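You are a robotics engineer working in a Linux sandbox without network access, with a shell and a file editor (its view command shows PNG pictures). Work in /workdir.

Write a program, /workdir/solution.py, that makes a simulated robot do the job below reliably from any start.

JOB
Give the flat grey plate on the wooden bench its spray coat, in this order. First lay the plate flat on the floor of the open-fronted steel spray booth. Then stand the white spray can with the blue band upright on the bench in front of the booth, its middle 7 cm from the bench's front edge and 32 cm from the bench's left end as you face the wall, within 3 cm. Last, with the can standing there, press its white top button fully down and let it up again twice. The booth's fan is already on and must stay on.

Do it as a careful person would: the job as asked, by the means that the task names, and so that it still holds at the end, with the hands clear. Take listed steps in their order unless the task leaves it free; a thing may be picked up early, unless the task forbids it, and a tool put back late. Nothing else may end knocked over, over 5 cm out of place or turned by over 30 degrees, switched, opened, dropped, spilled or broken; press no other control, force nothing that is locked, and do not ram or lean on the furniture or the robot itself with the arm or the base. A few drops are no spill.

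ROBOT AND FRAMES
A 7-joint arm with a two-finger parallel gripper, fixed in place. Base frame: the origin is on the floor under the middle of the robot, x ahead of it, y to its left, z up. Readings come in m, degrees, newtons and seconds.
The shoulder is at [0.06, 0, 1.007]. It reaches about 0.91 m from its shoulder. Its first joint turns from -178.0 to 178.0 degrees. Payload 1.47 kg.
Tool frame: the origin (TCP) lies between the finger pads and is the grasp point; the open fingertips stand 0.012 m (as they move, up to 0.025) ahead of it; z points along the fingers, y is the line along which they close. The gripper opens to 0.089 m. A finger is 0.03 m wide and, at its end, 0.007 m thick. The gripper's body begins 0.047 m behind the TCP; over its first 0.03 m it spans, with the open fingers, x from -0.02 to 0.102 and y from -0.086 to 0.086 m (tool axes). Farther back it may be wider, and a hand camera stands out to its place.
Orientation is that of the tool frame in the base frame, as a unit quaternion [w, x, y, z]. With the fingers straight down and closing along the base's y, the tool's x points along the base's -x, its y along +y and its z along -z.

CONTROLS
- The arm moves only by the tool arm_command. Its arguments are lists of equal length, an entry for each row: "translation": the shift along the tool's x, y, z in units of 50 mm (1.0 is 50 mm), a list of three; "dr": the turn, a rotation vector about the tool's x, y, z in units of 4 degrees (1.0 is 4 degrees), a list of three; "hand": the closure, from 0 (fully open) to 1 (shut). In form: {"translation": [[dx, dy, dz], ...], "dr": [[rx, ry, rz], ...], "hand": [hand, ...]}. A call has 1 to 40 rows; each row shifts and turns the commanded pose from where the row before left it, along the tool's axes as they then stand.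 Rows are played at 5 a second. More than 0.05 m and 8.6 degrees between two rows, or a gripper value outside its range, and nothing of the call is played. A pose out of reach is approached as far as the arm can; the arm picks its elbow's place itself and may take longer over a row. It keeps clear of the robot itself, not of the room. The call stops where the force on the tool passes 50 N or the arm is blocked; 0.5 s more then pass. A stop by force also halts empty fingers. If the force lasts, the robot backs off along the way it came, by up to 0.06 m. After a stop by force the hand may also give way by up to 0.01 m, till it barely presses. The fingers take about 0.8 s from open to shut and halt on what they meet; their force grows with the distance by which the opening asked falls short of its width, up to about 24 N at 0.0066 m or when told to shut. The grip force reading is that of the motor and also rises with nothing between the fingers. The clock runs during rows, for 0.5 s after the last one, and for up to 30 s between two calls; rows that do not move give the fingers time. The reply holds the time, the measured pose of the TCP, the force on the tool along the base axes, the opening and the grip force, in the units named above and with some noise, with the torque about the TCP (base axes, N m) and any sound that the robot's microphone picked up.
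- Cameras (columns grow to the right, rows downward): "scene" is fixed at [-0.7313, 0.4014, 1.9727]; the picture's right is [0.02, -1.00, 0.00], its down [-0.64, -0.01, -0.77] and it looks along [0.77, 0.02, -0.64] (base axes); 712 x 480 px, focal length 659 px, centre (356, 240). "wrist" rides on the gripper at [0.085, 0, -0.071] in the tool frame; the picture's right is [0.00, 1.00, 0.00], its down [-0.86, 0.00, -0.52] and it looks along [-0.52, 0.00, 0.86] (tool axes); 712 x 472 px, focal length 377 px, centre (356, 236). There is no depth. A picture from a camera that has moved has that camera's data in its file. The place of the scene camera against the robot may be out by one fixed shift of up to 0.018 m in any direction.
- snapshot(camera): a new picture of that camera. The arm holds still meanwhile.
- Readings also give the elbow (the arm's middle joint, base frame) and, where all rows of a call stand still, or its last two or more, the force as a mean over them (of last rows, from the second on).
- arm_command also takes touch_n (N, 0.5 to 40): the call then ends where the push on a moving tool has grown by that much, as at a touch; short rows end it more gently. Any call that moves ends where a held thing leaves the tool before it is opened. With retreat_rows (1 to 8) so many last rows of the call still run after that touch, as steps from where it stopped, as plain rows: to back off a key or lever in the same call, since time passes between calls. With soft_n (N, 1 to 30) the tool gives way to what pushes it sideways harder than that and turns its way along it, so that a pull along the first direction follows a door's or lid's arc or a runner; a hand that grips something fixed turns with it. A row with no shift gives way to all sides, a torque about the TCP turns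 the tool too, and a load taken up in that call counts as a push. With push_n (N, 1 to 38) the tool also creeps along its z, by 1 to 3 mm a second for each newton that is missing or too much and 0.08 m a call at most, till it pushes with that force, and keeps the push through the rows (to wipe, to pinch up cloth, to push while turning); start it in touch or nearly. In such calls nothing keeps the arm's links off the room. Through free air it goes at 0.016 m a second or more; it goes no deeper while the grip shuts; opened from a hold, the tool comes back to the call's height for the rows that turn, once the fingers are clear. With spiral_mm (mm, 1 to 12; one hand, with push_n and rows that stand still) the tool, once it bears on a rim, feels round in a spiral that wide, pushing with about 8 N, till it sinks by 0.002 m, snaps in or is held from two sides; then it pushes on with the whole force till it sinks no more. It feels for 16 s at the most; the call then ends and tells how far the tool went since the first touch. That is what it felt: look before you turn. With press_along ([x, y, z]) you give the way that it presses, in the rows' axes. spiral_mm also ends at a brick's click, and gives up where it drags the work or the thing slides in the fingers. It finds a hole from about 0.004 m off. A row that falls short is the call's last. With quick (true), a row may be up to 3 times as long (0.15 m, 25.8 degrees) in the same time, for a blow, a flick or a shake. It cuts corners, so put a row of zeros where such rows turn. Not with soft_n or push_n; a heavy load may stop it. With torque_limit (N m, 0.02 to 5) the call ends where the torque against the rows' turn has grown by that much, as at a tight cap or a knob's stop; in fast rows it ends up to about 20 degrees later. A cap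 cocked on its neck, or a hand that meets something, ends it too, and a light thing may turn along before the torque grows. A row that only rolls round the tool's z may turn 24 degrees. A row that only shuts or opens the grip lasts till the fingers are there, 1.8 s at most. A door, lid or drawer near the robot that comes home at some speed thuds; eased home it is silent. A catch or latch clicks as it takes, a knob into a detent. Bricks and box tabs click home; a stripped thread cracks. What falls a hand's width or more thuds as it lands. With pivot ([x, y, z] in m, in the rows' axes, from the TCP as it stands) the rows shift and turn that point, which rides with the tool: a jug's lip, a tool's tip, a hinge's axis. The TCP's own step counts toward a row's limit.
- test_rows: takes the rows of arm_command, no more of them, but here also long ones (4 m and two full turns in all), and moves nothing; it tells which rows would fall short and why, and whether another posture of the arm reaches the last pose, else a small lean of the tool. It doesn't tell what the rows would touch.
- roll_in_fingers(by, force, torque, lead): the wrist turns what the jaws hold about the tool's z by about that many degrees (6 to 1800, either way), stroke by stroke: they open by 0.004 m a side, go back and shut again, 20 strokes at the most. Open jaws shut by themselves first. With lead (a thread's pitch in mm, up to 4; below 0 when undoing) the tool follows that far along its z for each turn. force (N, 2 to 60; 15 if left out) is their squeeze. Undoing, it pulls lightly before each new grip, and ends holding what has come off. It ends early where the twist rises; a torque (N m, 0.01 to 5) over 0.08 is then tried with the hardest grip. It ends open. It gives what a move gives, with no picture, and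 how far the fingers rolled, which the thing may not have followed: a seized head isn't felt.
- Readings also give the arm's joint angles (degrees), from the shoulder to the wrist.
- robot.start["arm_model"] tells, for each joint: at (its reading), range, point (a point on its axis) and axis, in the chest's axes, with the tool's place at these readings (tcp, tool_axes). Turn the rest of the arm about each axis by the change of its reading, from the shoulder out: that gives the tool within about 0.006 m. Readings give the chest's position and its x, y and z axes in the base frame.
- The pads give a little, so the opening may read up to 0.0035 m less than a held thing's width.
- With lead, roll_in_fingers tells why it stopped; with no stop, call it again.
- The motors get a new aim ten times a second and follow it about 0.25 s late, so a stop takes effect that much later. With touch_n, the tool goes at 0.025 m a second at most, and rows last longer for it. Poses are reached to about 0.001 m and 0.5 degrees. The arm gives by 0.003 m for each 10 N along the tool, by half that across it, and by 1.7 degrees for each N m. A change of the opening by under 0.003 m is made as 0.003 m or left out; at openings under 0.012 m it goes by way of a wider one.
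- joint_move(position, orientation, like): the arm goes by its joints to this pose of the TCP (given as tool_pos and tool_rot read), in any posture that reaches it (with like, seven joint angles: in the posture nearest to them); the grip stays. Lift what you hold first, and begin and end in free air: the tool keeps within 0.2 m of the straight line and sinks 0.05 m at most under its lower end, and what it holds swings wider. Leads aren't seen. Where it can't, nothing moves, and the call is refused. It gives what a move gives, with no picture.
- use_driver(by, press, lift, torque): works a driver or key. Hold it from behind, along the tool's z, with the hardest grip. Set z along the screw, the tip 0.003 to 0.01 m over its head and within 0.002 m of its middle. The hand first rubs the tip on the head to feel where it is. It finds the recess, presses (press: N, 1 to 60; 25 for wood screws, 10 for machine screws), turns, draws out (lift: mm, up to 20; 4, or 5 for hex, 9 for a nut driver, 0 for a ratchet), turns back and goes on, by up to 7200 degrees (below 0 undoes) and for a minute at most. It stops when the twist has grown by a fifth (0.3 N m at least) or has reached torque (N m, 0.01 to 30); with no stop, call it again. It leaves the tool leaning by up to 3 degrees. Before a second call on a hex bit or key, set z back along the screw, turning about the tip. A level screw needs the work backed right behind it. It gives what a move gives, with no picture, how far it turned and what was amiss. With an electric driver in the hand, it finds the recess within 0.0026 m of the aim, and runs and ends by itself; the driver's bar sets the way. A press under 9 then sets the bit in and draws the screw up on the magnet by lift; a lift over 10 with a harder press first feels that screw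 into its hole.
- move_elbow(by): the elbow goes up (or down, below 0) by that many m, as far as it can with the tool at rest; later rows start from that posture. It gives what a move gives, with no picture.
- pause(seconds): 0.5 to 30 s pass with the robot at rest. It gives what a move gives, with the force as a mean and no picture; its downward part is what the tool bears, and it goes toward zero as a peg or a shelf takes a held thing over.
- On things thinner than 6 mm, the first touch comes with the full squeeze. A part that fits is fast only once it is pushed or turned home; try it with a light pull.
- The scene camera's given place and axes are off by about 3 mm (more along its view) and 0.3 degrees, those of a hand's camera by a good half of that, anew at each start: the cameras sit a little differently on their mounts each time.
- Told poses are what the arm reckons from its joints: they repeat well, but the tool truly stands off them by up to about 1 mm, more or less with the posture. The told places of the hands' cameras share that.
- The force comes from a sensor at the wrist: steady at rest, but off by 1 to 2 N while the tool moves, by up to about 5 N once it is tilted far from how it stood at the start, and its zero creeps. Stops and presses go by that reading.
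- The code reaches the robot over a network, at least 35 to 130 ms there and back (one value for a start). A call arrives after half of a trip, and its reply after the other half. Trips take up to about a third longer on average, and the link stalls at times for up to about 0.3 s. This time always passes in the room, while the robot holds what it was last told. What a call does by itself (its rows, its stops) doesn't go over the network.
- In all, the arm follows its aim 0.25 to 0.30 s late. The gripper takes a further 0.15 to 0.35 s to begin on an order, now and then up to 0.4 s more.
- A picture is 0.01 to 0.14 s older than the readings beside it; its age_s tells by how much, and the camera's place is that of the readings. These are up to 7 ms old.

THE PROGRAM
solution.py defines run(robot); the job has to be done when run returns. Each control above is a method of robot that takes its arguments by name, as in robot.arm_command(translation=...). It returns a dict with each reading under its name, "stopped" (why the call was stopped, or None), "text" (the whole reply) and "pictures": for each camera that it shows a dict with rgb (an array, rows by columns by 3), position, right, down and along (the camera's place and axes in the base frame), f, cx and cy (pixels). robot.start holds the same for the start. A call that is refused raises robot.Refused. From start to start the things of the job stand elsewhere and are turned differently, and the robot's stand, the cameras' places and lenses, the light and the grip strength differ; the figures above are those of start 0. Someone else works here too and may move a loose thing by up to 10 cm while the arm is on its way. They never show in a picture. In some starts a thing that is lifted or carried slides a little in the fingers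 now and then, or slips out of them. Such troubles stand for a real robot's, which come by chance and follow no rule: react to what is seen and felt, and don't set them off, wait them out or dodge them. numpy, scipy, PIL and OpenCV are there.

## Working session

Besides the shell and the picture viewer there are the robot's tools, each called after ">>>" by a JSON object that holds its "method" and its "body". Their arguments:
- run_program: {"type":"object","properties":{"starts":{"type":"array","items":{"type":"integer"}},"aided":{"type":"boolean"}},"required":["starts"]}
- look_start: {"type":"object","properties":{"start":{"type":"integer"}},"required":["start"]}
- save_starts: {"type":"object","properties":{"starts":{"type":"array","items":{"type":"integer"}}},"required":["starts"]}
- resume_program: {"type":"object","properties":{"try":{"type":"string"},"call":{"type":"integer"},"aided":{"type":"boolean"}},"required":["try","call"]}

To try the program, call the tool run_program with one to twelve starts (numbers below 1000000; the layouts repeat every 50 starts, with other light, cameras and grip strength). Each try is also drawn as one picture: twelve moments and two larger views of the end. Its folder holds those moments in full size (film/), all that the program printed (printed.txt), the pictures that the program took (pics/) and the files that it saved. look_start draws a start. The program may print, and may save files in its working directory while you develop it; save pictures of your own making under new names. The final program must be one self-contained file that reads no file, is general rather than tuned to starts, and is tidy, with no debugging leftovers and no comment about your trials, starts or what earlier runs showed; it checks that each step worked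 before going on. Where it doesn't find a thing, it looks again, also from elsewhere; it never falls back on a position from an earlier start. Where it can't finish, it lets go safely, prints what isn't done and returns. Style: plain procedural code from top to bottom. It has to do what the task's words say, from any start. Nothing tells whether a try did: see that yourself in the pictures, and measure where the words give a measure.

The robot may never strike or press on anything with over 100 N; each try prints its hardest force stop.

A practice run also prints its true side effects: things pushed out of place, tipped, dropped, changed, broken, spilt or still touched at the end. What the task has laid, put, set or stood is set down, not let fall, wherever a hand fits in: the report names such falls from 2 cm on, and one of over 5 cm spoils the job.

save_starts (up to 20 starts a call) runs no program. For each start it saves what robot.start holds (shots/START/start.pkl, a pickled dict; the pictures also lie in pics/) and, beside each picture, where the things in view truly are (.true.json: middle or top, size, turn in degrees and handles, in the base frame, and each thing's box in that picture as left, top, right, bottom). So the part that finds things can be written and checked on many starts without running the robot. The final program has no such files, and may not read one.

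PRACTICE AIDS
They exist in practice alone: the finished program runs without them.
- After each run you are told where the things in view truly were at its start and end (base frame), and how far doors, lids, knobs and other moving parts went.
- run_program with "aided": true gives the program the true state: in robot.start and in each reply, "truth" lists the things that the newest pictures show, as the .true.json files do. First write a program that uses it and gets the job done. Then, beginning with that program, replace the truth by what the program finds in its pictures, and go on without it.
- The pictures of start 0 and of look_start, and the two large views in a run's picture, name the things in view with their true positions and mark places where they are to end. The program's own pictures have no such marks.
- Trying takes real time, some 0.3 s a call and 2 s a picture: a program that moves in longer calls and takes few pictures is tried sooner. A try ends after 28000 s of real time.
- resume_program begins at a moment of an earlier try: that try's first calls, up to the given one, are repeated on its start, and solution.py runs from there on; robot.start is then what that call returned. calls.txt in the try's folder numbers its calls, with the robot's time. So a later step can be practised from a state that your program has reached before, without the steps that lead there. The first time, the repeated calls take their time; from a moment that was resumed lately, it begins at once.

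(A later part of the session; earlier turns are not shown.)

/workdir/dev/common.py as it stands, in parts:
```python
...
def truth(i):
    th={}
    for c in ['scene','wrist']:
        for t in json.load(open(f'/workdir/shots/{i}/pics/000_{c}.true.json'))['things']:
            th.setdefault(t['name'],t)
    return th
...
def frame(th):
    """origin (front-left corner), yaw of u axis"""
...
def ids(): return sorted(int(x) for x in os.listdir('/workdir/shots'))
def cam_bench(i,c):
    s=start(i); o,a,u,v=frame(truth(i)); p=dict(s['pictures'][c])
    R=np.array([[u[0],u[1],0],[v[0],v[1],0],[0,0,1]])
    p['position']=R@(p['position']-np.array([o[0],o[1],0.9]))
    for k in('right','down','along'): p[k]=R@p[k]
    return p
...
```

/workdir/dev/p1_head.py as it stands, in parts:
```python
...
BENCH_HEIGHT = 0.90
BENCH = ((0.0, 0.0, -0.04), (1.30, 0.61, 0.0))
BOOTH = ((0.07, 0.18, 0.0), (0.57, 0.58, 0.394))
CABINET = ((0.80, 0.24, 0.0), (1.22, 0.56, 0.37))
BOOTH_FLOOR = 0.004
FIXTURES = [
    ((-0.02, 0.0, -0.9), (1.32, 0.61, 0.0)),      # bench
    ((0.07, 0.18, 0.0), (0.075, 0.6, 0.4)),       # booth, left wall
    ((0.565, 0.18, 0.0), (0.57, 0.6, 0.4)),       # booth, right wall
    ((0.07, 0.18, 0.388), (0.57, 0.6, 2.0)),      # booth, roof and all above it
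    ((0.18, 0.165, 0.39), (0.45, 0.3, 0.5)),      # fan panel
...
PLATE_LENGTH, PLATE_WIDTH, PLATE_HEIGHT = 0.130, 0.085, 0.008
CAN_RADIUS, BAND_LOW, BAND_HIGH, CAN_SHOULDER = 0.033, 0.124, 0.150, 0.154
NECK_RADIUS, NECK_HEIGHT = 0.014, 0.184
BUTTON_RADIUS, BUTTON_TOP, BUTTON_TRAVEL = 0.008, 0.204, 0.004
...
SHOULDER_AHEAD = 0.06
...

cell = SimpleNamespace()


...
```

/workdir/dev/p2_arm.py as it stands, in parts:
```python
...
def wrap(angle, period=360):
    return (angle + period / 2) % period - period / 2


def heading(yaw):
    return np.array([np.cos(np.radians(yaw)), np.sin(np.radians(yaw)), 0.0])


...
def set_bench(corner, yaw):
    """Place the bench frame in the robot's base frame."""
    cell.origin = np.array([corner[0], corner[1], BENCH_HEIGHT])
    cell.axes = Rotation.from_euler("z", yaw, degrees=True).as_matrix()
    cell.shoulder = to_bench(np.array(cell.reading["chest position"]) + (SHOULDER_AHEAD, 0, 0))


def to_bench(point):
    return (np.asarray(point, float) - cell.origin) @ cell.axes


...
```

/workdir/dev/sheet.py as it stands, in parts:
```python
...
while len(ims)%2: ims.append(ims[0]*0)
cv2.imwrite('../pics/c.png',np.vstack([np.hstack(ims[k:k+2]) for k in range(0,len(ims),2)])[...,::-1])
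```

View /workdir/pics/c.png

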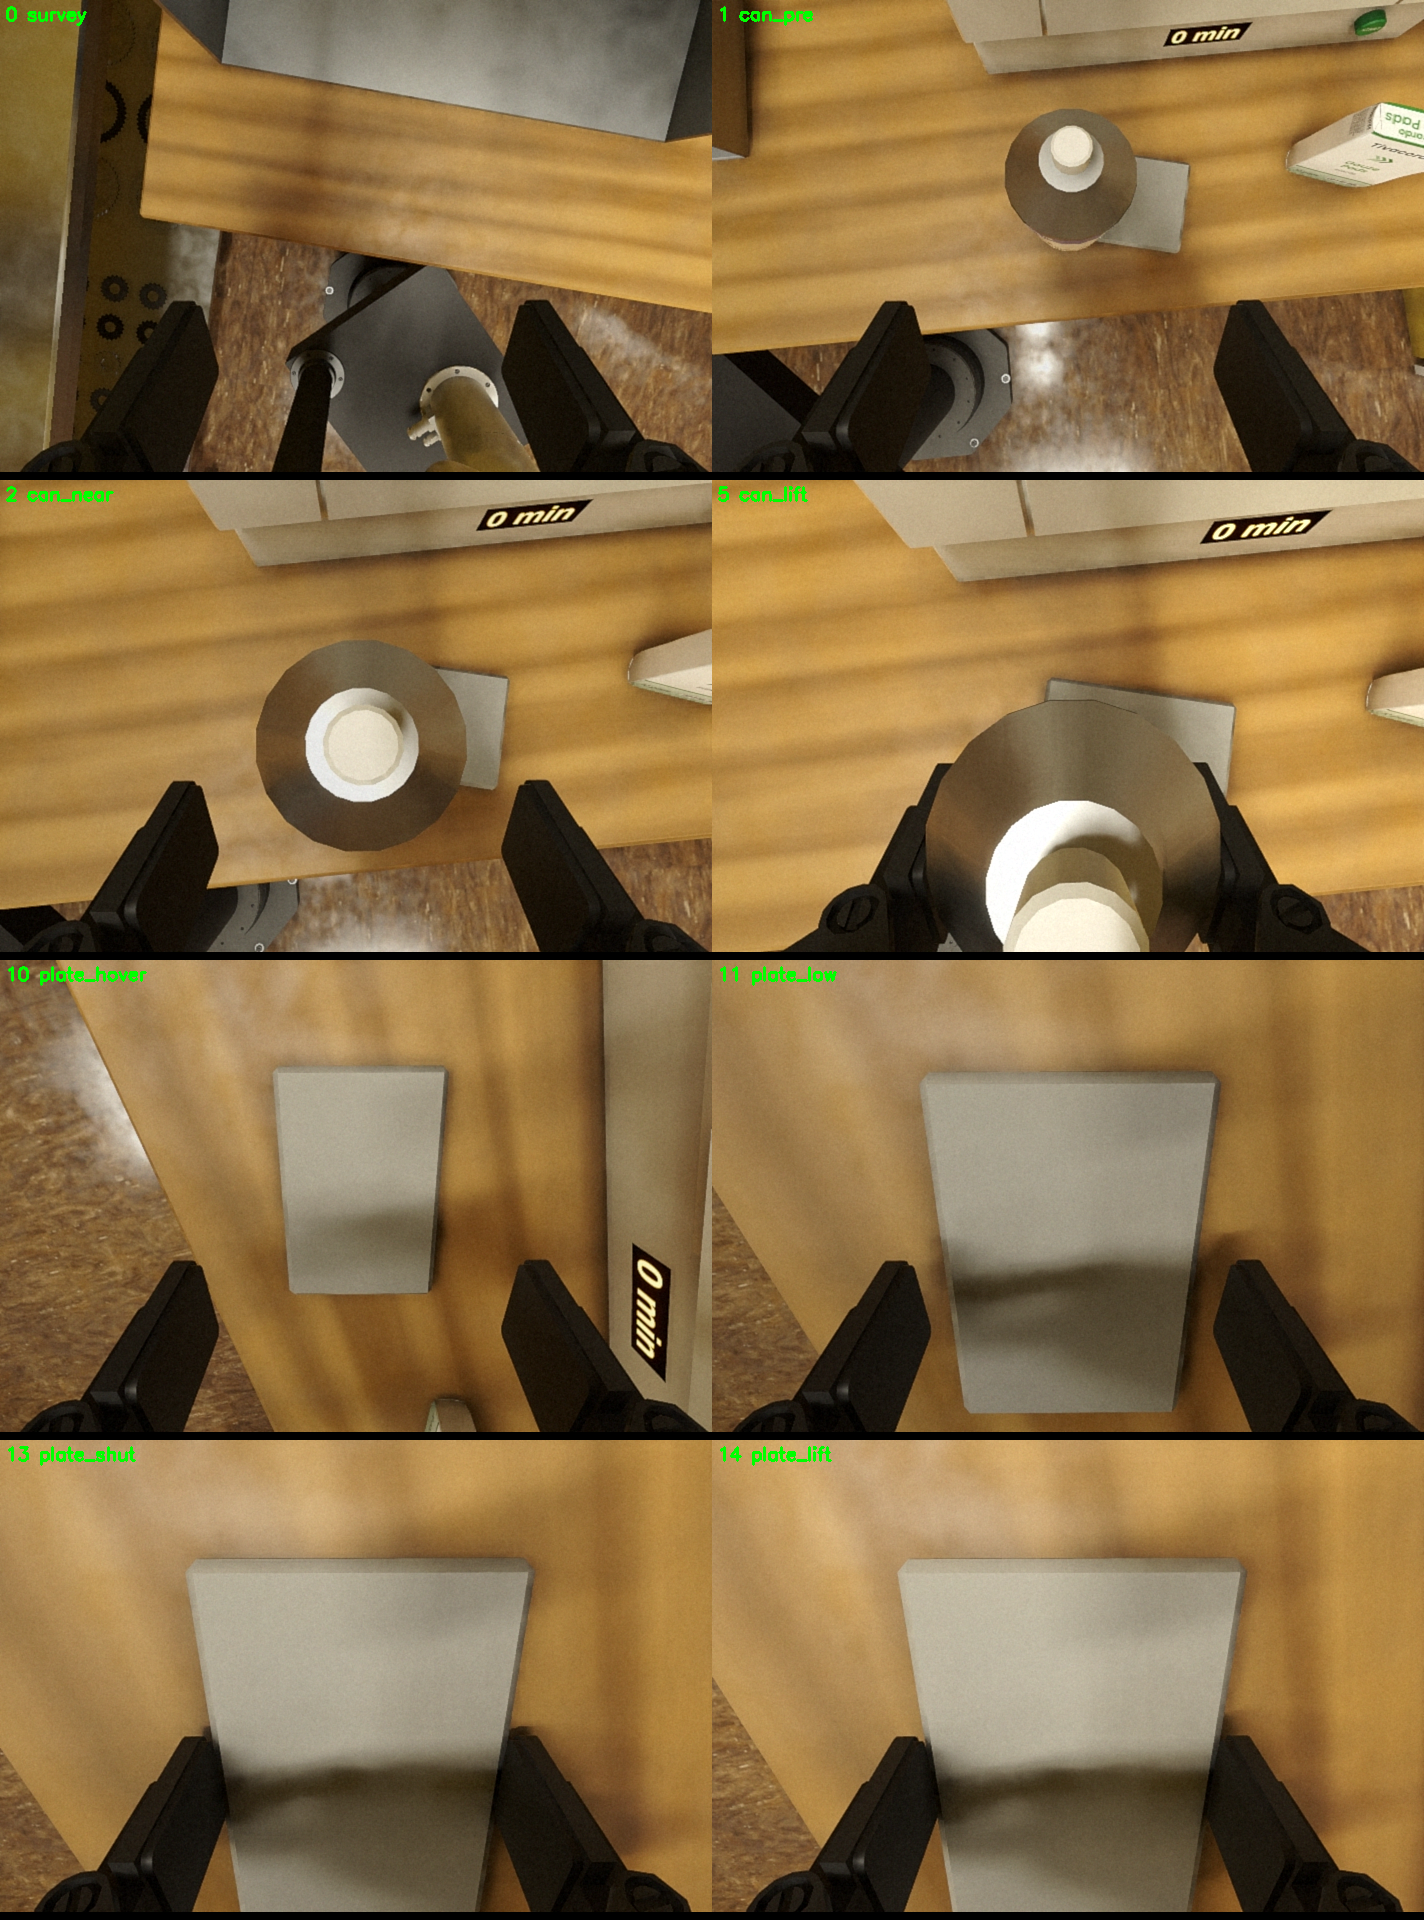

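```bash
cd /workdir/dev && cat > stats.py <<'E'
from common import *
import cv2
import matplotlib; matplotlib.use('Agg'); import matplotlib.pyplot as plt
BOX=[((0,0,-0.04),(1.3,0.61,0)),((0.07,0.18,0),(0.57,0.58,0.394)),((0.80,0.24,0),(1.22,0.56,0.37)),((-1,0.62,0),(1.6,0.7,1))]
F={c:[[] for _ in range(6)] for c in('scene','wrist')}
for i in ids():
  for c in F:
    p=cam_bench(i,c); H,W=p['rgb'].shape[:2]; y,x=np.mgrid[4:H:12,4:W:12]; x=x.ravel();y=y.ravel()
    d=p['along']+np.outer(x-p['cx'],p['right'])/p['f']+np.outer(y-p['cy'],p['down'])/p['f']
    best=np.full(len(x),9.);lab=np.full(len(x),5)
    for k,(lo,hi) in enumerate(BOX):
        a=(np.array(lo)-p['position'])/d;b=(np.array(hi)-p['position'])/d
        n=np.minimum(a,b);t0=n.max(1);t1=np.maximum(a,b).min(1);h=(t0<t1)&(t0>0)&(t0<best)
        best[h]=t0[h];lab[h]=k
        if k==1: lab[h&(n.argmax(1)==1)]=4
    rgb=cv2.blur(p['rgb'],(5,5))[y,x].astype(float)+4
    for k in range(6): F[c][k].append(rgb[lab==k])
fig,ax=plt.subplots(4,6,figsize=(18,11))
for r,c in enumerate(F):
  for k,n in enumerate(['bench','booth out','cab','wall','booth in','other']):
    a=np.vstack(F[c][k]); a=a[np.random.permutation(len(a))[:4000]]
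    if not len(a): continue
    s=1-a[:,2]/a[:,0]
    ax[2*r,k].scatter(s,a[:,1]/a[:,0],c=np.clip(a/260,0,1),s=4); ax[2*r,k].set_xlim(-.3,1); ax[2*r,k].set_ylim(.4,1.2); ax[2*r,k].set_title(c+' '+n); ax[2*r,k].set_facecolor('#88f')
    ax[2*r+1,k].scatter(s,a[:,0],c=np.clip(a/260,0,1),s=4); ax[2*r+1,k].set_xlim(-.3,1); ax[2*r+1,k].set_ylim(0,265); ax[2*r+1,k].set_facecolor('#88f')
plt.tight_layout(); plt.savefig('../pics/c.png',dpi=90)
E
python3 stats.py
```

```text
Traceback (most recent call last):
  File "/workdir/dev/stats.py", line 3, in <module>
    import matplotlib; matplotlib.use('Agg'); import matplotlib.pyplot as plt
    ^^^^^^^^^^^^^^^^^
ModuleNotFoundError: No module named 'matplotlib'
```

View /workdir/pics/c.png

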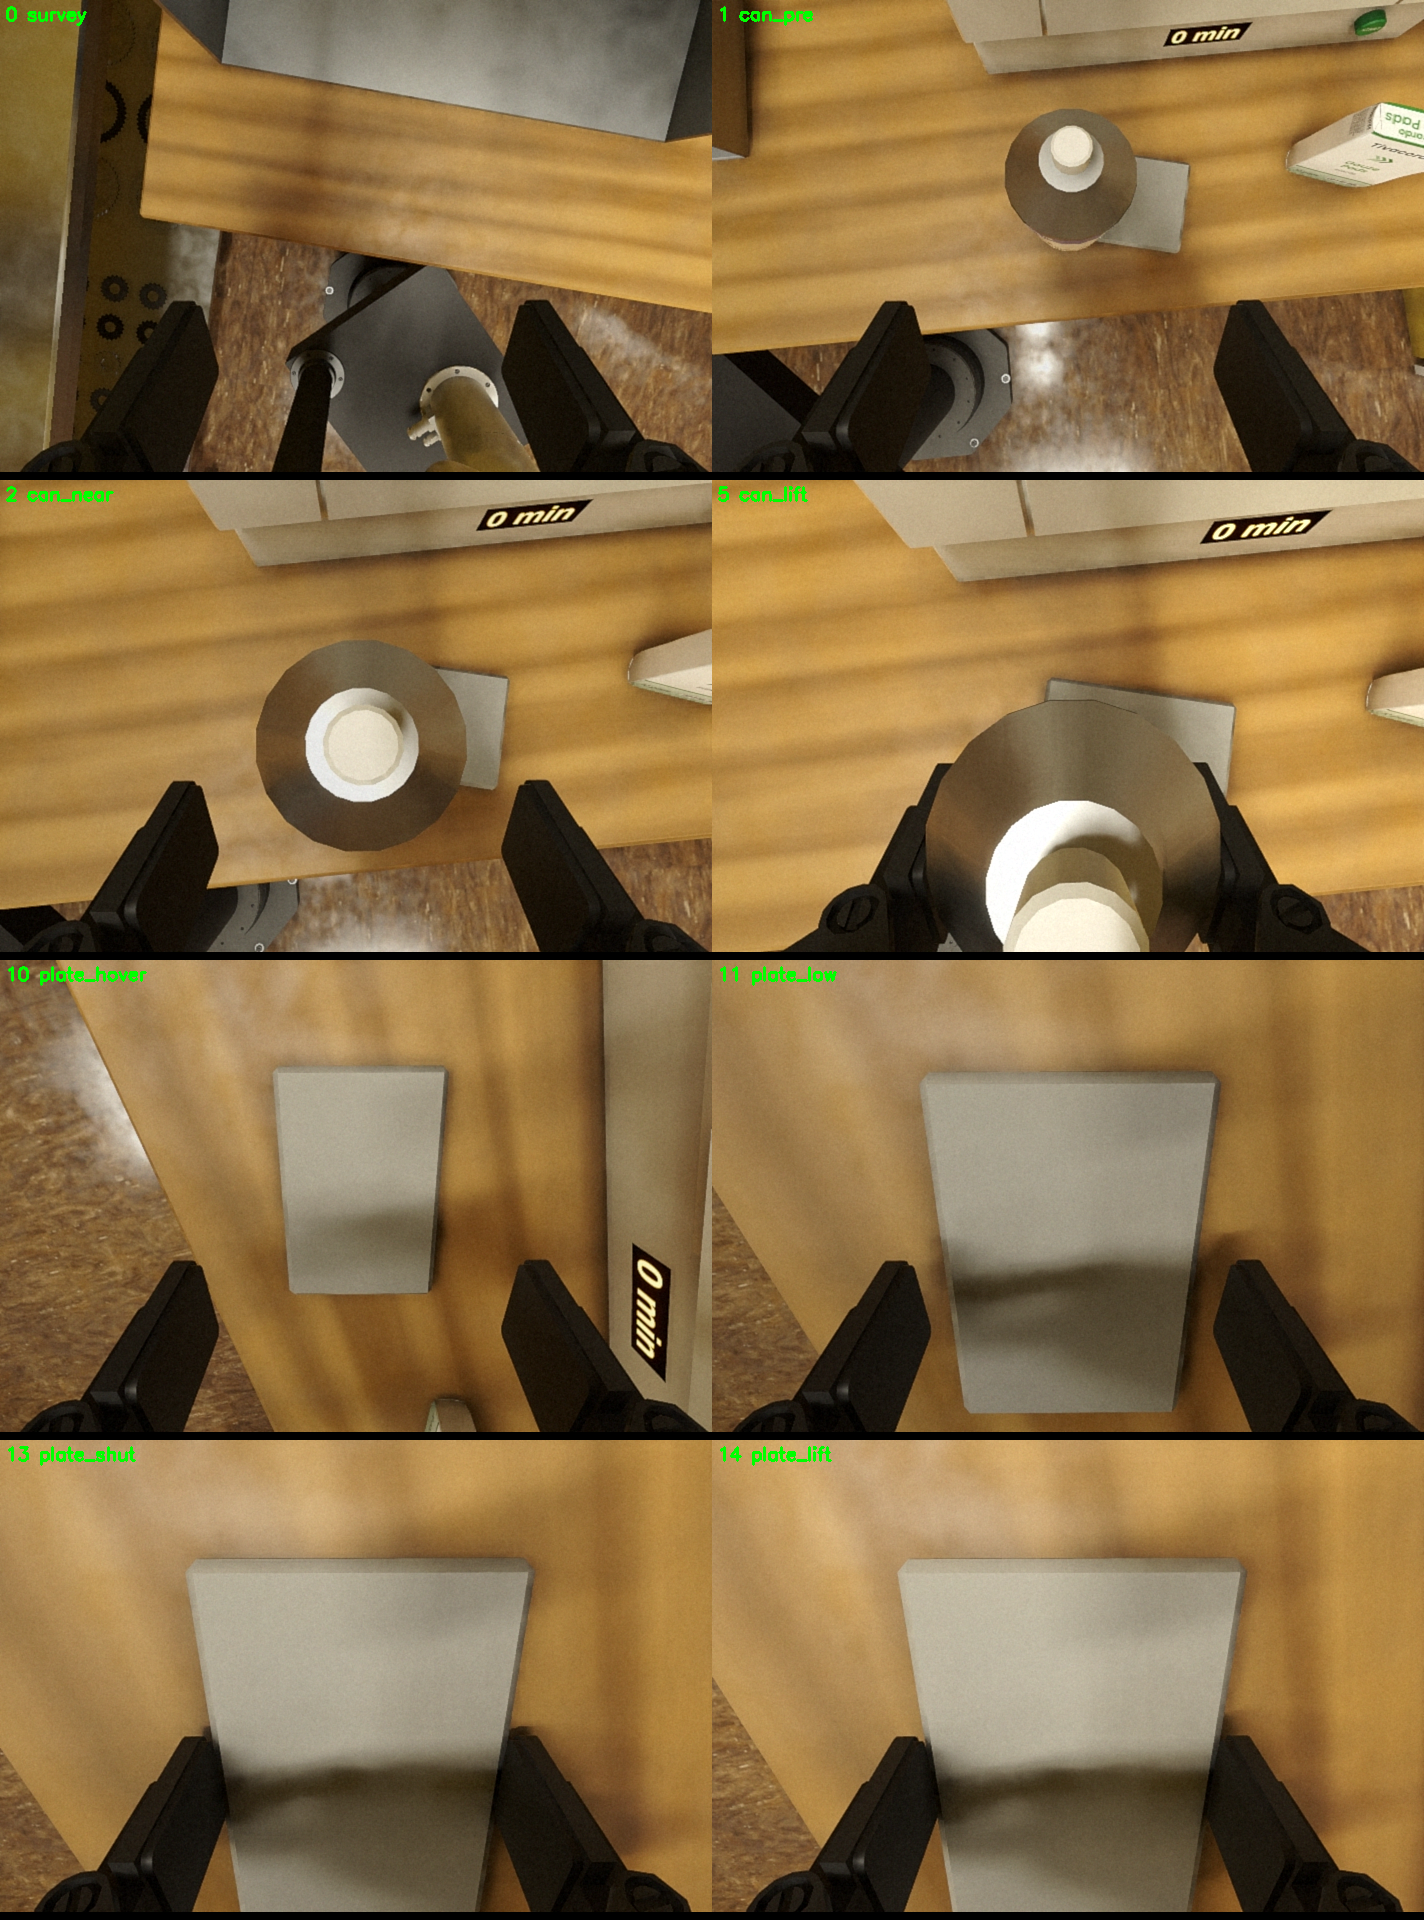

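```bash
cd /workdir/dev && python3 - <<'E'
s=open('stats.py').read().replace("import matplotlib; matplotlib.use('Agg'); import matplotlib.pyplot as plt\n","")
s=s[:s.index('fig,ax')]+'''
def sc(x,y,col,xr,yr,t):
    im=np.full((240,240,3),(130,130,255),np.uint8)
    for g in np.arange(-0.2,1,0.2): X=int((g-xr[0])/(xr[1]-xr[0])*240); im[:,X]=(90,90,200)
    for k in range(4): im[60*k]=(90,90,200)
    X=((x-xr[0])/(xr[1]-xr[0])*239).astype(int).clip(0,238);Y=(239-(y-yr[0])/(yr[1]-yr[0])*239).astype(int).clip(0,238)
    for a in(0,1): im[Y+a,X]=col.clip(0,255)
    cv2.putText(im,t,(2,12),0,0.4,(0,0,0)); im[:,-1]=0; im[-1]=0; return im
rows=[]
for c in F:
  A=[];B=[]
  for k,n in enumerate(['bench','booth out','cab','wall','booth in','other']):
    a=np.vstack(F[c][k]); a=a[np.random.permutation(len(a))[:5000]]
    s=1-a[:,2]/a[:,0]
    A.append(sc(s,a[:,1]/a[:,0],a,(-.2,1),(.4,1.2),c+' '+n)); B.append(sc(s,a[:,0],a,(-.2,1),(0,260),''))
  rows+=[np.hstack(A),np.hstack(B)]
cv2.imwrite('../pics/c.png',np.vstack(rows)[...,::-1])
'''
open('stats.py','w').write(s)
E
python3 stats.py
```

```text
(no output)
```

View /workdir/pics/c.png

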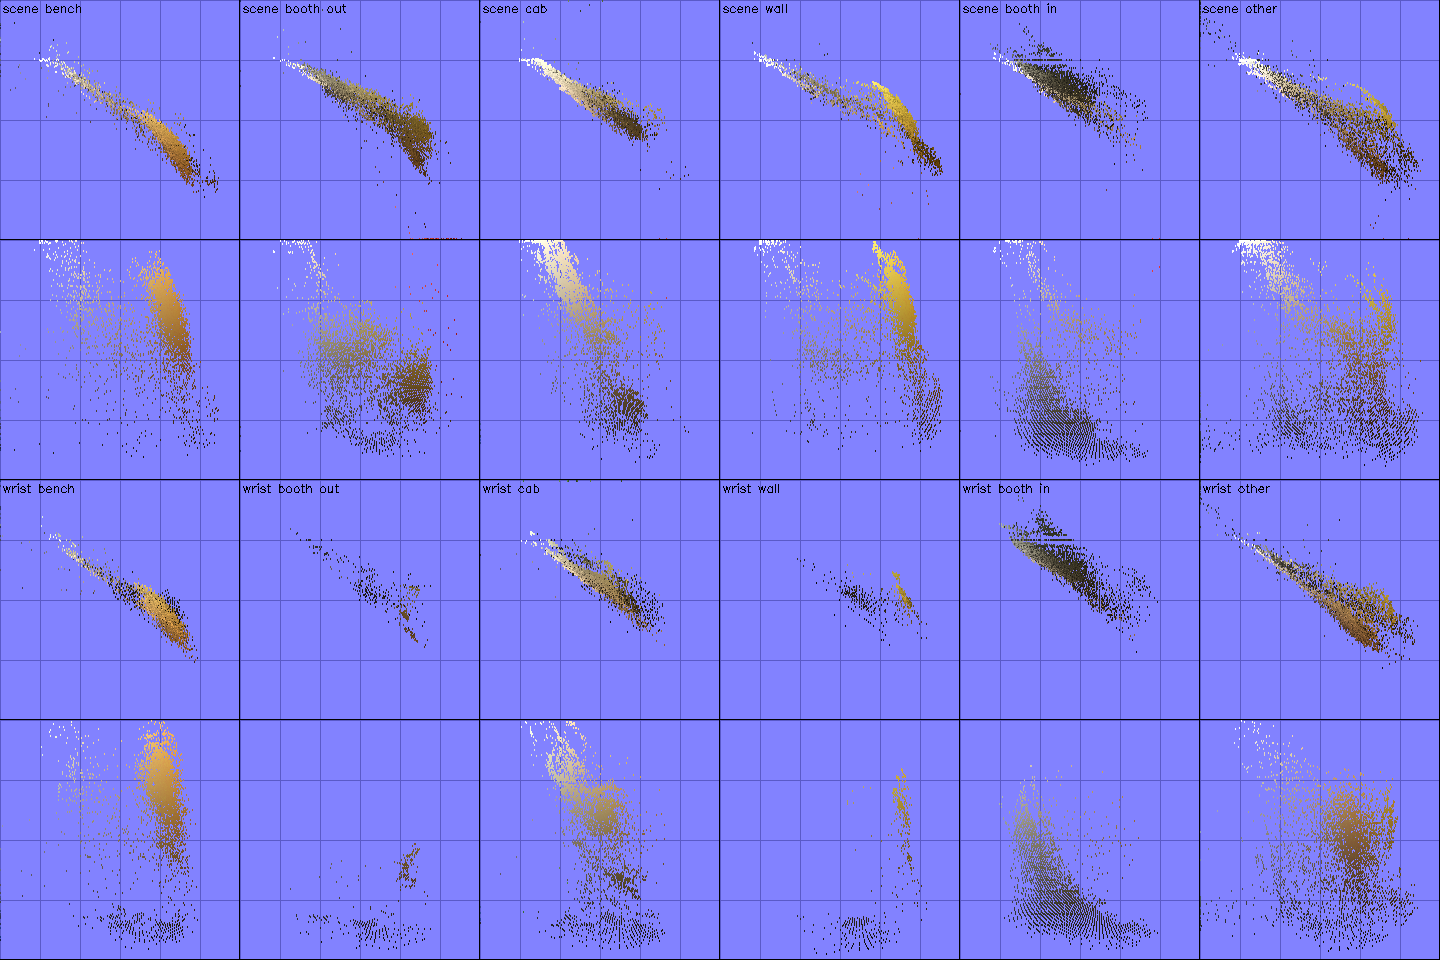

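```bash
cd /workdir/dev && cat > p3_see.py <<'E'
# ---------------------------------------------------------------- pictures

def make_view(picture, on_hand):
    """A smoothed picture with its camera, and a mask of what the fingers leave free."""
    image = cv2.GaussianBlur(np.asarray(picture["rgb"], np.float32), (0, 0), 0.9)
    free = np.pad(np.ones(np.array(image.shape[:2]) - 6, np.float32), 3)
    if on_hand:
        for side in (-1, 1):
            cv2.fillPoly(free, [np.int32(FINGER_OUTLINE * (side, 1) + (picture["cx"], picture["cy"]))], 0)
    return SimpleNamespace(image=image, free=free, on_hand=on_hand, f=picture["f"],
                           centre=np.array([picture["cx"], picture["cy"]]) - 0.5,
                           place=np.array(picture["position"]),
                           axes=np.array([picture["right"], picture["down"], picture["along"]]))


def look(camera="wrist"):
    return make_view(cell.robot.snapshot(camera=camera)["pictures"][camera], camera == "wrist")


def eye(view):
    return to_bench(view.place + view.on_hand * cell.camera_shift @ view.axes)


def project(view, points):
    local = (points - eye(view)) @ (view.axes @ cell.axes).T
    return view.centre + view.f * local[..., :2] / np.maximum(local[..., 2:], 1e-4)


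def sample(image, pixels):
    """The image at a table of pixels; zero outside it."""
    return cv2.remap(image, np.float32(pixels.clip(-99, 9999)), None, cv2.INTER_LINEAR)


def warmth(colours):
    """0 for grey, about 0.6 for wood, below 0 for blue."""
    return 1 - (colours[..., 2] + 4) / (colours[..., 0] + 4)


def box_entry(start, ray, box):
    """How far along the rays they enter a box (infinite where they miss), and through which axis."""
    ray = np.where(np.abs(ray) < 1e-6, 1e-6, ray)
    ends = [[(corner[k] - start[..., k]) / ray[..., k] for corner in box] for k in range(3)]
    near = [np.minimum(*pair) for pair in ends]
    enter = np.maximum(np.maximum(near[0], near[1]), near[2])
    leave = np.minimum(np.minimum(np.maximum(*ends[0]), np.maximum(*ends[1])), np.maximum(*ends[2]))
    return np.where((enter < leave) & (enter > 0), enter, np.inf), near[1] == enter


def in_sight(view, points):
    """Which of a table of points show in the view, past the fingers, the booth's walls and the cabinet."""
    seen = sample(view.free, project(view, points)) > 0.99
    for box in (*FIXTURES[1:3], BOOTH_ROOF, CABINET):
        seen &= box_entry(eye(view), points - eye(view), box)[0] > 0.97
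    return seen


def fit_outline(outline, guess, views, reaches, slack):
    """Pull an outline onto the edges in the views.

    outline(values, view) gives points, their tangents and which of them show. reaches are the
    search widths in pixels, and slack is how far each value may stray at small cost.
    Returns the values, the share of the shown points that lie on an edge, and how many show.
    """
    guess, values = np.array(guess, float), np.array(guess, float)

    def misfit(trial):
        parts = [((project(view, outline(trial, view)[0][used]) - edges) * normals).sum(1)
                 for view, used, edges, normals in matches]
        return np.concatenate(parts + [(trial - guess) / slack])

    for reach in reaches:
        matches, shown_count = [], 0
        for view in views:
            points, tangents, shown = outline(values, view)
            pixels = project(view, points)
            normals = (project(view, points + 1e-3 * tangents) - pixels)[:, ::-1] * (1, -1)
            normals /= np.linalg.norm(normals, axis=1, keepdims=True) + 1e-9
            steps = np.arange(-reach - 2, reach + 3)
            lines = pixels[:, None] + steps[:, None] * normals[:, None]
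            strips = sum(sample(view.image, lines + k * normals[:, None, ::-1] * (1, -1)) for k in (-2, 0, 2))
            strips = np.log(strips / 3 + 20)
            slope = np.linalg.norm(strips[:, 2:] - strips[:, :-2], axis=2)
            peak = 1 + (slope[:, 1:-1] * (1 - 0.4 * (steps[2:-2] / reach) ** 2)).argmax(1)
            left, top, right = (slope[np.arange(len(peak)), peak + k] for k in (-1, 0, 1))
            offset = steps[peak + 1] + (0.5 * (right - left) / np.maximum(2 * top - left - right, 1e-6)).clip(-1, 1)
            used = shown & (top > 0.05) & (top >= left) & (top >= right)
            matches.append((view, used, (pixels + offset[:, None] * normals)[used], normals[used]))
            shown_count += shown.sum()
        values = least_squares(misfit, values, x_scale=slack, loss="cauchy", f_scale=max(1, reach / 6)).x
    on_edge = np.sum(np.abs(misfit(values)[:-len(values)]) < 2)
    return values, on_edge / max(shown_count, 1), shown_count


def line_points(lines, spacing):
    """Points along straight lines, and their tangents."""
    points, tangents = [], []
    for first, last in np.array(lines, float):
        length = np.linalg.norm(last - first)
        count = int(round(length / spacing))
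        points.append(first + np.outer((np.arange(count) + 0.5) / count, last - first))
        tangents.append(np.tile((last - first) / length, (count, 1)))
    return np.vstack(points), np.vstack(tangents)


def peaks(scores, places, count, apart):
    """The indices of the best scores that lie apart from each other."""
    scores, found = scores.copy(), []
    for _ in range(count):
        found.append(scores.argmax())
        scores[np.linalg.norm(places - places[found[-1]], axis=1) < apart] = -np.inf
    return found


# ---------------------------------------------------------------- finding the bench

def surface_odds(view, spacing):
    """Rays through a grid of pixels, and the log odds that each shows each kind of surface."""
    rows, columns = np.nonzero(view.free[spacing // 2::spacing, spacing // 2::spacing])
    pixels = np.stack([columns, rows], 1) * spacing + spacing // 2
    colours = cv2.blur(view.image, (5, 5))[pixels[:, 1], pixels[:, 0]]
    warm = warmth(colours)
    looks = np.stack([warm, (colours[:, 1] + 4) / (colours[:, 0] + 4) + 0.45 * warm, colours[:, 0] / 255], 1)
    means, spreads = SURFACE_LOOKS[:, None, :3], SURFACE_LOOKS[:, None, 3:]
    density = np.exp(-0.5 * (((looks - means) / spreads) ** 2).sum(2)) / spreads.prod(2)
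    rays = np.c_[(pixels - view.centre) / view.f, np.ones(len(pixels))] @ view.axes
    return rays, np.log(density + 15)


def bench_scores(samples, yaw, shoulders):
    """How well the colours agree with the bench at one yaw, for many places of the shoulder beside it."""
    axes = Rotation.from_euler("z", yaw, degrees=True).as_matrix()
    foot = np.array(cell.reading["chest position"]) * (1, 1, 0) + (SHOULDER_AHEAD, 0, BENCH_HEIGHT)
    scores = np.zeros(len(shoulders))
    for view, (rays, odds) in samples:
        start, rays = np.float32(shoulders + (view.place - foot) @ axes)[:, None], np.float32(rays @ axes)
        nearest = np.full((len(shoulders), len(rays)), np.inf, np.float32)
        gain = np.broadcast_to(odds[0], nearest.shape)
        for box, front, rest in ((BENCH, 1, 1), (BOOTH, 2, 3), (CABINET, 4, 4), (WALL, 5, 5)):
            distance, by_front = box_entry(start, rays, box)
            gain = np.where(distance < nearest, np.where(by_front, odds[front], odds[rest]), gain)
            nearest = np.minimum(nearest, distance)
        scores += gain.mean(1)
    return [(score, yaw, place, foot - axes @ place) for score, place in zip(scores, shoulders)]


def guess_bench(views):
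    """Search all places and turns of the bench for the one that explains the views' colours best."""
    samples = [(view, surface_odds(view, 28)) for view in views]
    places = np.mgrid[0:1.3:0.05, -0.65:-0.1:0.05, 0:1].reshape(3, -1).T
    tops = [max(bench_scores(samples, yaw, places), key=lambda top: top[0]) for yaw in range(0, 360, 6)]
    samples = [(view, surface_odds(view, 12)) for view in views]
    around = np.mgrid[-2:3, -2:3, 0:1].reshape(3, -1).T
    tops = sorted(tops, key=lambda top: -top[0])[:3]
    for step, turn in ((0.025, 3), (0.012, 1.5), (0.006, 0.7)):
        tops = [max((top for k in range(-2, 3) for top in bench_scores(samples, yaw + k * turn, place + step * around)),
                    key=lambda top: top[0]) for _, yaw, place, _ in tops]
    _, yaw, _, corner = max(tops, key=lambda top: top[0])
    set_bench(corner, yaw)


def fit_bench(views):
    """Refine the bench frame on the edges of the bench, the booth and the cabinet; say if they fit."""
    points, tangents = line_points(FURNITURE_EDGES, 0.012)
    shown = {id(view): in_sight(view, points[None])[0] for view in views}

    def outline(values, view):
        turn = Rotation.from_euler("z", values[2], degrees=True).as_matrix()
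        return points @ turn.T + (values[0], values[1], 0), tangents, shown[id(view)]

    (du, dv, turn), share, count = fit_outline(outline, (0, 0, 0), views, (16, 10, 6, 4), np.array([0.03, 0.03, 3]))
    set_bench(cell.origin + cell.axes @ (du, dv, 0), turn + np.degrees(np.arctan2(cell.axes[1, 0], cell.axes[0, 0])))
    return share > 0.5 and count > 50


def calibrate_camera(views):
    """Find how the hand camera sits on its mount from where the open fingers show."""
    points, tangents = line_points([np.array(line) * (1, side, 1) for line in FINGER_EDGES for side in (-1, 1)], 0.002)

    def outline(values, view):
        to_room = view.axes @ cell.axes
        local = (points - CAMERA_PLACE) @ CAMERA_AXES.T - values
        return eye(view) + local @ to_room, tangents @ CAMERA_AXES.T @ to_room, np.ones(len(points), bool)

    shift, share, _ = fit_outline(outline, (0, 0, 0), views, (18, 8, 4), np.full(3, 0.003))
    if share > 0.5:
        cell.camera_shift = shift
    return share > 0.5


# ---------------------------------------------------------------- finding the things

def can_outline(foot, view):
    """The rims of the button, the neck, the shoulder and the band, and the can's two flanks."""
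    toward = eye(view) - foot
    angles = np.arctan2(toward[1], toward[0]) + np.radians(np.arange(0, 360, 10))
    rings = [(BUTTON_TOP - 0.0005, BUTTON_RADIUS), (NECK_HEIGHT, NECK_RADIUS),
             (CAN_SHOULDER - 0.001, CAN_RADIUS), (BAND_LOW, CAN_RADIUS)]
    flank = np.arccos(min(1.0, CAN_RADIUS / np.hypot(*toward[:2])))
    spots = [(height, radius, angle) for height, radius in rings for angle in angles]
    spots += [(height, CAN_RADIUS, angles[0] + side * flank) for height in np.arange(0.02, 0.15, 0.01) for side in (-1, 1)]
    height, radius, angle = np.array(spots).T
    points = np.stack([radius * np.cos(angle), radius * np.sin(angle), height], 1)
    tangents = np.stack([-np.sin(angle), np.cos(angle), 0 * angle], 1)
    on_flank = np.arange(len(spots)) >= len(rings) * len(angles)
    tangents[on_flank] = (0, 0, 1)
    shown = sample(view.free, project(view, foot + points)[None])[0] > 0.99
    shown &= (height > CAN_SHOULDER - 0.002) | (np.hypot(*toward[:2]) > 2 * CAN_RADIUS)
    for level, width in rings[:3] + [(0.194, BUTTON_RADIUS), (0.169, 0.0235)]:
        crossing = points + (toward - points) * ((level - height) / (toward[2] - height))[:, None]
        shown &= (level <= height) | (np.hypot(*crossing[:, :2].T) > width - 0.0003)
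    return foot + points, tangents, shown


def find_can(view):
    """The middle of the upright can's foot, or None. It shows by its blue band or its white top."""
    feet = np.mgrid[0.02:1.28:0.005, -0.03:0.42:0.005, 0.004:1].reshape(3, -1).T
    feet = feet[in_sight(view, (feet + (0, 0, NECK_HEIGHT))[:, None])[:, 0]]
    if not len(feet):
        return None
    facing = np.arctan2(*(eye(view) - feet)[:, 1::-1].T)[:, None]

    def ring(height, radius, angles):
        angles = facing + np.radians(angles)
        rim = np.stack([radius * np.cos(angles), radius * np.sin(angles), np.full(angles.shape, height)], 2)
        return sample(view.image, project(view, feet[:, None] + rim))

    def blue(height):
        colours = ring(height, CAN_RADIUS, np.arange(-60, 61, 15))
        return (colours[..., 2] > 1.15 * colours[..., :2].max(2) + 4).mean(1)

    around = np.arange(0, 360, 30)
    band = blue(BAND_LOW + 0.005) + blue(BAND_HIGH - 0.005) - blue(BAND_LOW - 0.012) - blue(BAND_HIGH + 0.012)
    top = ring(BUTTON_TOP, 0.004, around)[..., 2].min(1) - np.percentile(ring(0.17, 0.023, around)[..., 2], 85, axis=1)
    starts = [k for k in peaks(band, feet, 2, 0.03) if band[k] > 0.5]
    starts += [k for k in peaks(top, feet, 3, 0.02) if top[k] > 30 and view.on_hand]
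    fits = []
    for foot in feet[starts]:
        reach = int(np.clip(0.005 * view.f / np.linalg.norm(eye(view) - foot - (0, 0, NECK_HEIGHT)), 4, 24))
        slack = np.array([0.01, 0.01, 0.003 if view.on_hand else 0.0002])
        fits.append(fit_outline(can_outline, foot, [view], (reach, reach // 2 + 2, 4), slack))
    fits = [fit for fit in fits if fit[1] > 0.5 and fit[2] > 50 and -0.008 < fit[0][2] < 0.025]
    return max(fits, key=lambda fit: fit[1] * fit[2])[0] if fits else None


def plate_outline(plate, view):
    """The four sides of the plate [u, v, z, yaw]: the foot of a side that shows, else its top."""
    axes = np.array([heading(plate[3]), heading(plate[3] + 90), (0, 0, 1)])
    corners = np.array([(1, 1, 0), (-1, 1, 0), (-1, -1, 0), (1, -1, 0)]) * (PLATE_LENGTH / 2, PLATE_WIDTH / 2, 0)
    points, tangents = line_points(list(zip(corners, np.roll(corners, -1, 0))), 0.005)
    points, tangents = plate[:3] + points @ axes, tangents @ axes
    side_shows = np.cross(eye(view) - points, tangents)[:, 2] > 0
    points[:, 2] += np.where(side_shows, 0.001, PLATE_HEIGHT - 0.002)
    return points, tangents, sample(view.free, project(view, points)[None])[0] > 0.99


def fit_plate(view, guess):
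    reach = int(np.clip(0.005 * view.f / np.linalg.norm(eye(view) - guess[:3]), 4, 24))
    slack = np.array([0.01, 0.01, 0.001 if view.on_hand else 0.0002, 5])
    return fit_outline(plate_outline, guess, [view], (reach, reach // 2 + 2, 4), slack)


def find_plate(view):
    """The flat plate as [u, v, z, yaw], or None: a grey rectangle of its size with four sharp sides."""
    step, middle = 0.0025, np.array([0.65, 0.25, PLATE_HEIGHT - 0.002])
    points = middle + step * np.stack(np.meshgrid(np.arange(-270, 270), np.arange(-130, 130), [0]), -1)[:, :, 0]
    colours, seen = sample(view.image, project(view, points)), np.float32(in_sight(view, points))
    grey = np.float32((np.abs(warmth(colours) - 0.15) < 0.3) & (colours[..., 2] > 35))
    top_view = np.dstack([np.log(colours + 20), seen, grey])
    length, width = round(PLATE_LENGTH / step), round(PLATE_WIDTH / step)
    if not seen.any():
        return None
    found = []
    for yaw in range(0, 180, 5):
        turn = np.array([heading(yaw)[:2], heading(yaw + 90)[:2]])
        cells = np.argwhere(seen)[::7, ::-1] @ turn.T
        first, size = cells.min(0) - length // 2, np.int32(np.ptp(cells, axis=0)) + length
        turned = cv2.warpAffine(top_view, np.c_[turn, -first], tuple(size.tolist()))
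        sides = []
        for axis, span, half in ((0, length, width // 2), (1, width, length // 2)):
            before, after = np.roll(turned, 1, axis), np.roll(turned, -1, axis)
            jump = (after - before)[..., :3] * (before[..., 3:4] * after[..., 3:4] > 0.99)
            jump = np.linalg.norm(cv2.blur(jump, (span // 2, 1) if axis == 0 else (1, span // 2)), axis=2)
            jump = np.sqrt(np.minimum(jump, 0.5))
            sides += [np.roll(jump, (a * half, b * span // 4), (axis, 1 - axis)) for a in (-1, 1) for b in (-1, 1)]
        score = np.mean(sides, 0) * cv2.blur(turned[..., 4] * turned[..., 3], (length - 4, width - 4))
        row, column = np.unravel_index(score.argmax(), score.shape)
        place = points[0, 0, :2] + step * (first + (column, row)) @ turn
        found.append((score.max(), *place, 0.0, yaw))
    found = np.array(found)
    fits = [fit_plate(view, found[k, 1:]) for k in peaks(found[:, 0], found[:, 1:] * (1, 1, 0, 0.002), 3, 0.02)]
    fits = [fit for fit in fits if fit[1] > 0.6 and fit[2] > 50 and -0.008 < fit[0][2] < 0.015]
    return max(fits, key=lambda fit: fit[1] * fit[2])[0] if fits else None


E
python3 - <<'E'
s=open('p1_head.py').read()
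s=s.replace('''BOOTH_FLOOR = 0.004
''','''BOOTH_ROOF = ((0.07, 0.18, 0.39), (0.57, 0.58, 0.394))
WALL = ((-1.0, 0.62, 0.0), (1.6, 0.7, 1.0))
BOOTH_FLOOR = 0.004
FURNITURE_EDGES = [
    ((0, 0, -0.002), (1.30, 0, -0.002)), ((0, 0, 0), (0, 0.3, 0)), ((1.30, 0, 0), (1.30, 0.3, 0)),
    ((0.07, 0.18, 0.002), (0.57, 0.18, 0.002)), ((0.07, 0.18, 0), (0.07, 0.18, 0.3)),
    ((0.57, 0.18, 0), (0.57, 0.18, 0.3)), ((0.57, 0.18, 0), (0.57, 0.5, 0)),
    ((0.80, 0.24, 0), (1.22, 0.24, 0)), ((0.80, 0.24, 0), (0.80, 0.5, 0)),
]
# Warmth, yellowness and brightness of each kind of surface: three means, then three spreads.
SURFACE_LOOKS = np.array([
    (0.55, 1.00, 0.45, 0.18, 0.05, 0.20),   # anything else
    (0.63, 1.03, 0.74, 0.06, 0.03, 0.14),   # wood
    (0.22, 1.04, 0.33, 0.12, 0.04, 0.18),   # inside of the booth
    (0.45, 1.04, 0.43, 0.20, 0.05, 0.15),   # outside of the booth
    (0.28, 1.02, 0.72, 0.15, 0.03, 0.22),   # cabinet
    (0.72, 1.13, 0.70, 0.06, 0.04, 0.18),   # wall
])
''')
s=s.replace('''cell = SimpleNamespace()
''','''# The hand camera in the tool frame, the open fingers' inner edges, and the pixels that a finger hides.
CAMERA_PLACE = np.array([0.085, 0, -0.071])
CAMERA_AXES = np.array([(0, 1, 0), (-0.856, 0, -0.517), (-0.517, 0, 0.856)])
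FINGER_EDGES = [((0.011, 0.0444, 0.012), (-0.011, 0.0444, 0.012)), ((-0.015, 0.0444, 0.006), (-0.015, 0.0444, -0.012)),
                ((0.015, 0.0455, 0.011), (0.015, 0.0495, 0.011))]
FINGER_OUTLINE = np.array([(152, 54), (192, 54), (285, 185), (356, 210), (356, 240), (150, 240), (128, 135)])

cell = SimpleNamespace(camera_shift=np.zeros(3))
''')
open('p1_head.py','w').write(s)
E
cat > lib.py <<'E'
import os
_d=os.path.dirname(os.path.abspath(__file__))
_src=''.join(open(_d+'/'+f).read() for f in ('p1_head.py','p2_arm.py','p3_see.py','p4_job.py') if os.path.exists(_d+'/'+f))
open(_d+'/whole.py','w').write(_src)
from whole import *
import whole
E
cat > t_bench.py <<'E'
from common import *
from lib import *
import time,sys
for i in ([int(a) for a in sys.argv[1:]] or ids()):
    s=start(i); cell.reading=s; th=truth(i); o,a,u,v=frame(th); cell.camera_shift=np.zeros(3)
    V=[make_view(s['pictures']['scene'],False),make_view(s['pictures']['wrist'],True)]
    def err():
        g=np.r_[o+0.5*u+0.1*v,0.9]; return np.r_[(to_bench(g)[:2]-(0.5,0.1))*1000,wrap(np.degrees(np.arctan2(cell.axes[1,0],cell.axes[0,0])-a))].round(1)
    t=time.time(); guess_bench(V); t=time.time()-t; e0=err()
    okc=calibrate_camera(V[1:])
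    ok=fit_bench(V[1:]); e1=err()
    c=to_bench(th['blue spray paint can']['centre'])-(0,0,0.092)
    t2=time.time(); f=[find_can(w) for w in V]; t2=time.time()-t2
    print(i,'%.1fs'%t,e0,ok,e1,okc,(cell.camera_shift*1000).round(1),'%.1fs'%t2,[None if x is None else ((x-c)*1000).round(0) for x in f],flush=True)
E
python3 t_bench.py
```

```text
0 0.7s [ 1.9 -1.  -0.8] True [ 0.5 -0.7  0. ] True [-0.5 -1.2  4.6] 0.4s [array([-0., -1., -4.]), array([ 3.,  3., -4.])]
1 0.7s [2.  0.5 0. ] True [ 2.2  0.3 -0.2] True [-0.6  0.2  1. ] 0.3s [array([-14.,  21., -13.]), None]
2 0.7s [ 1.4  7.5 -0.7] True [ 0.4 -0.9 -0.3] True [-0.4 -1.3 -0.9] 0.3s [None, array([ 3.,  2., -3.])]
3 0.7s [ 0.9  0.4 -0.1] True [ 1.2 -1.4 -0.2] True [2.3 0.  3.7] 0.3s [array([-2., -2., -4.]), None]
4 0.7s [ 2.  -0.3 -0.1] True [ 3.4 -0.6 -0.1] True [ 0.4 -0.1  2. ] 0.3s [array([ 5., -6., -4.]), array([12.,  0., -8.])]
5 0.7s [ 1. -6.  0.] True [2.2 1.9 0.2] True [ 0.4 -0.8  4.2] 0.3s [array([ 0., -1., -4.]), array([ 7.,  6., -8.])]
6 0.7s [-2.1  6.9  0. ] True [-0.4 13.   0. ] True [-0.4  0.5  3.4] 0.3s [array([-7., -5., -4.]), array([ 0.,  1., -3.])]
7 0.7s [ 6.6 -0.2  0. ] True [ 4.8  4.2 -0.7] True [-1.6  0.3  2.4] 0.3s [array([-1., -6., -4.]), array([ 4.,  7., -7.])]
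8 0.7s [ 7.1 -1.1 -1.5] True [-2.2  0.4 -0.1] True [-1.2 -1.4  3.5] 0.3s [array([  3., -10.,  -4.]), None]
9 0.7s [ 5.1 -1.  -0.8] True [ 0.1 -3.2  0.7] True [-0.5  0.6  6.7] 0.2s [array([ 4., -8., -4.]), None]
10 0.7s [ 3.3  0.1 -0.7] True [ 1.8 -0.8 -0.1] True [ 0.5 -1.6 -2.6] 0.3s [array([ 6., -4., -4.]), array([-1.,  2., -3.])]
11 0.7s [ 8.8  6.9 -0.7] True [ 2.2 -0.1 -0.2] True [1.8 0.5 2.4] 0.3s [array([ -1., -12.,  -4.]), None]
12 0.7s [ 1.5  2.5 -0.7] True [-2.8  3.   0.2] True [ 0.4 -1.   0.3] 0.3s [array([ 4.,  4., -4.]), None]
13 0.7s [ 2.3 -0.3 -0.7] True [ 4.3  2.7 -0.2] True [0.5 0.7 0.5] 0.3s [array([10.,  8., -4.]), None]
14 0.7s [ 9.2 -2.5 -1.5] True [ 0.5 -0.3 -0.2] True [-1.6  0.2 -0.9] 0.3s [array([-1., -1., -4.]), array([ 2.,  1., -4.])]
15 0.6s [ 5.9 -0.4  0. ] True [ 1.7 -1.2  0.1] True [-1.1 -0.2  3.4] 0.3s [array([ 7., -6., -4.]), None]
16 0.7s [ 0.7 -6.4 -0.1] True [-0.6  1.4  0.1] True [-0.8 -1.1  0.2] 0.3s [array([ 3.,  9., -4.]), array([ 1., -0., -2.])]
17 0.7s [ 0.8  0.8 -0.1] True [-0.7  1.7 -0. ] True [-0.3  0.6  3.6] 0.3s [array([-9., -6., -4.]), array([-0., -1., -0.])]
18 0.7s [ 5.2 -0.4  0. ] True [2.6 0.4 0.1] True [0.1 0.8 1.6] 0.3s [array([-6.,  7., -4.]), array([ 7.,  6., -8.])]
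19 0.7s [-6.5  0.2  0. ] True [-0.6  1.5 -0.3] True [1.9 0.8 2.9] 0.3s [array([ 4.,  1., -4.]), array([ 8.,  4., -8.])]
20 0.6s [ 4.4 -4.9 -0.7] True [-3.6 -3.4  0.5] True [-0.6  0.5  1.1] 0.2s [None, None]
21 0.6s [ 0.6  0.8 -0.8] True [-1.   1.3 -0.1] True [ 0.5 -1.1  3.2] 0.2s [None, None]
22 0.6s [ 1.9  5.  -0.8] True [-0.4 -0.2 -0.1] True [1.7 0.7 2.2] 0.3s [array([  9., -12.,  -4.]), array([ 3.,  5., -6.])]
23 0.7s [-5.6 -6.  -0.7] True [-4.3  6.4  0.9] True [ 0.  -1.   0.3] 0.3s [array([-5., -2., -4.]), None]
24 0.7s [ 7.4 -0.6 -0.1] True [ 1.1 -0.2 -0.1] True [0.2 0.3 3.1] 0.3s [None, None]
25 0.7s [ -2.  -17.   -1.5] True [4.3 2.1 0.1] True [ 0.9 -1.4  5.3] 0.3s [array([ 8.,  0., -4.]), None]
26 0.7s [-0.9  0.9 -0.8] True [ 2.1 -0.4  0.3] True [ 0.1 -0.9  3. ] 0.3s [array([ 6., -6., -4.]), array([ 5.,  9., -7.])]
27 0.7s [ 7.7 -1.  -0.8] True [ 3.1 -0.3 -0.1] True [-1.2 -0.8  2.9] 0.3s [array([ 4., -5., -4.]), array([-23., -11.,  -4.])]
28 0.7s [ 0.  -0.5  0. ] True [ 4.7  0.5 -0.1] True [0.  1.8 7.1] 0.3s [array([ 5., -6., -4.]), array([ 8.,  8., -9.])]
29 0.7s [ 3.5 -4.9 -1.4] True [ 4.9 -2.2 -0.1] True [-1.5 -0.1  2.9] 0.3s [array([  9., -33.,  -4.]), array([ 2.,  4., -6.])]
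```

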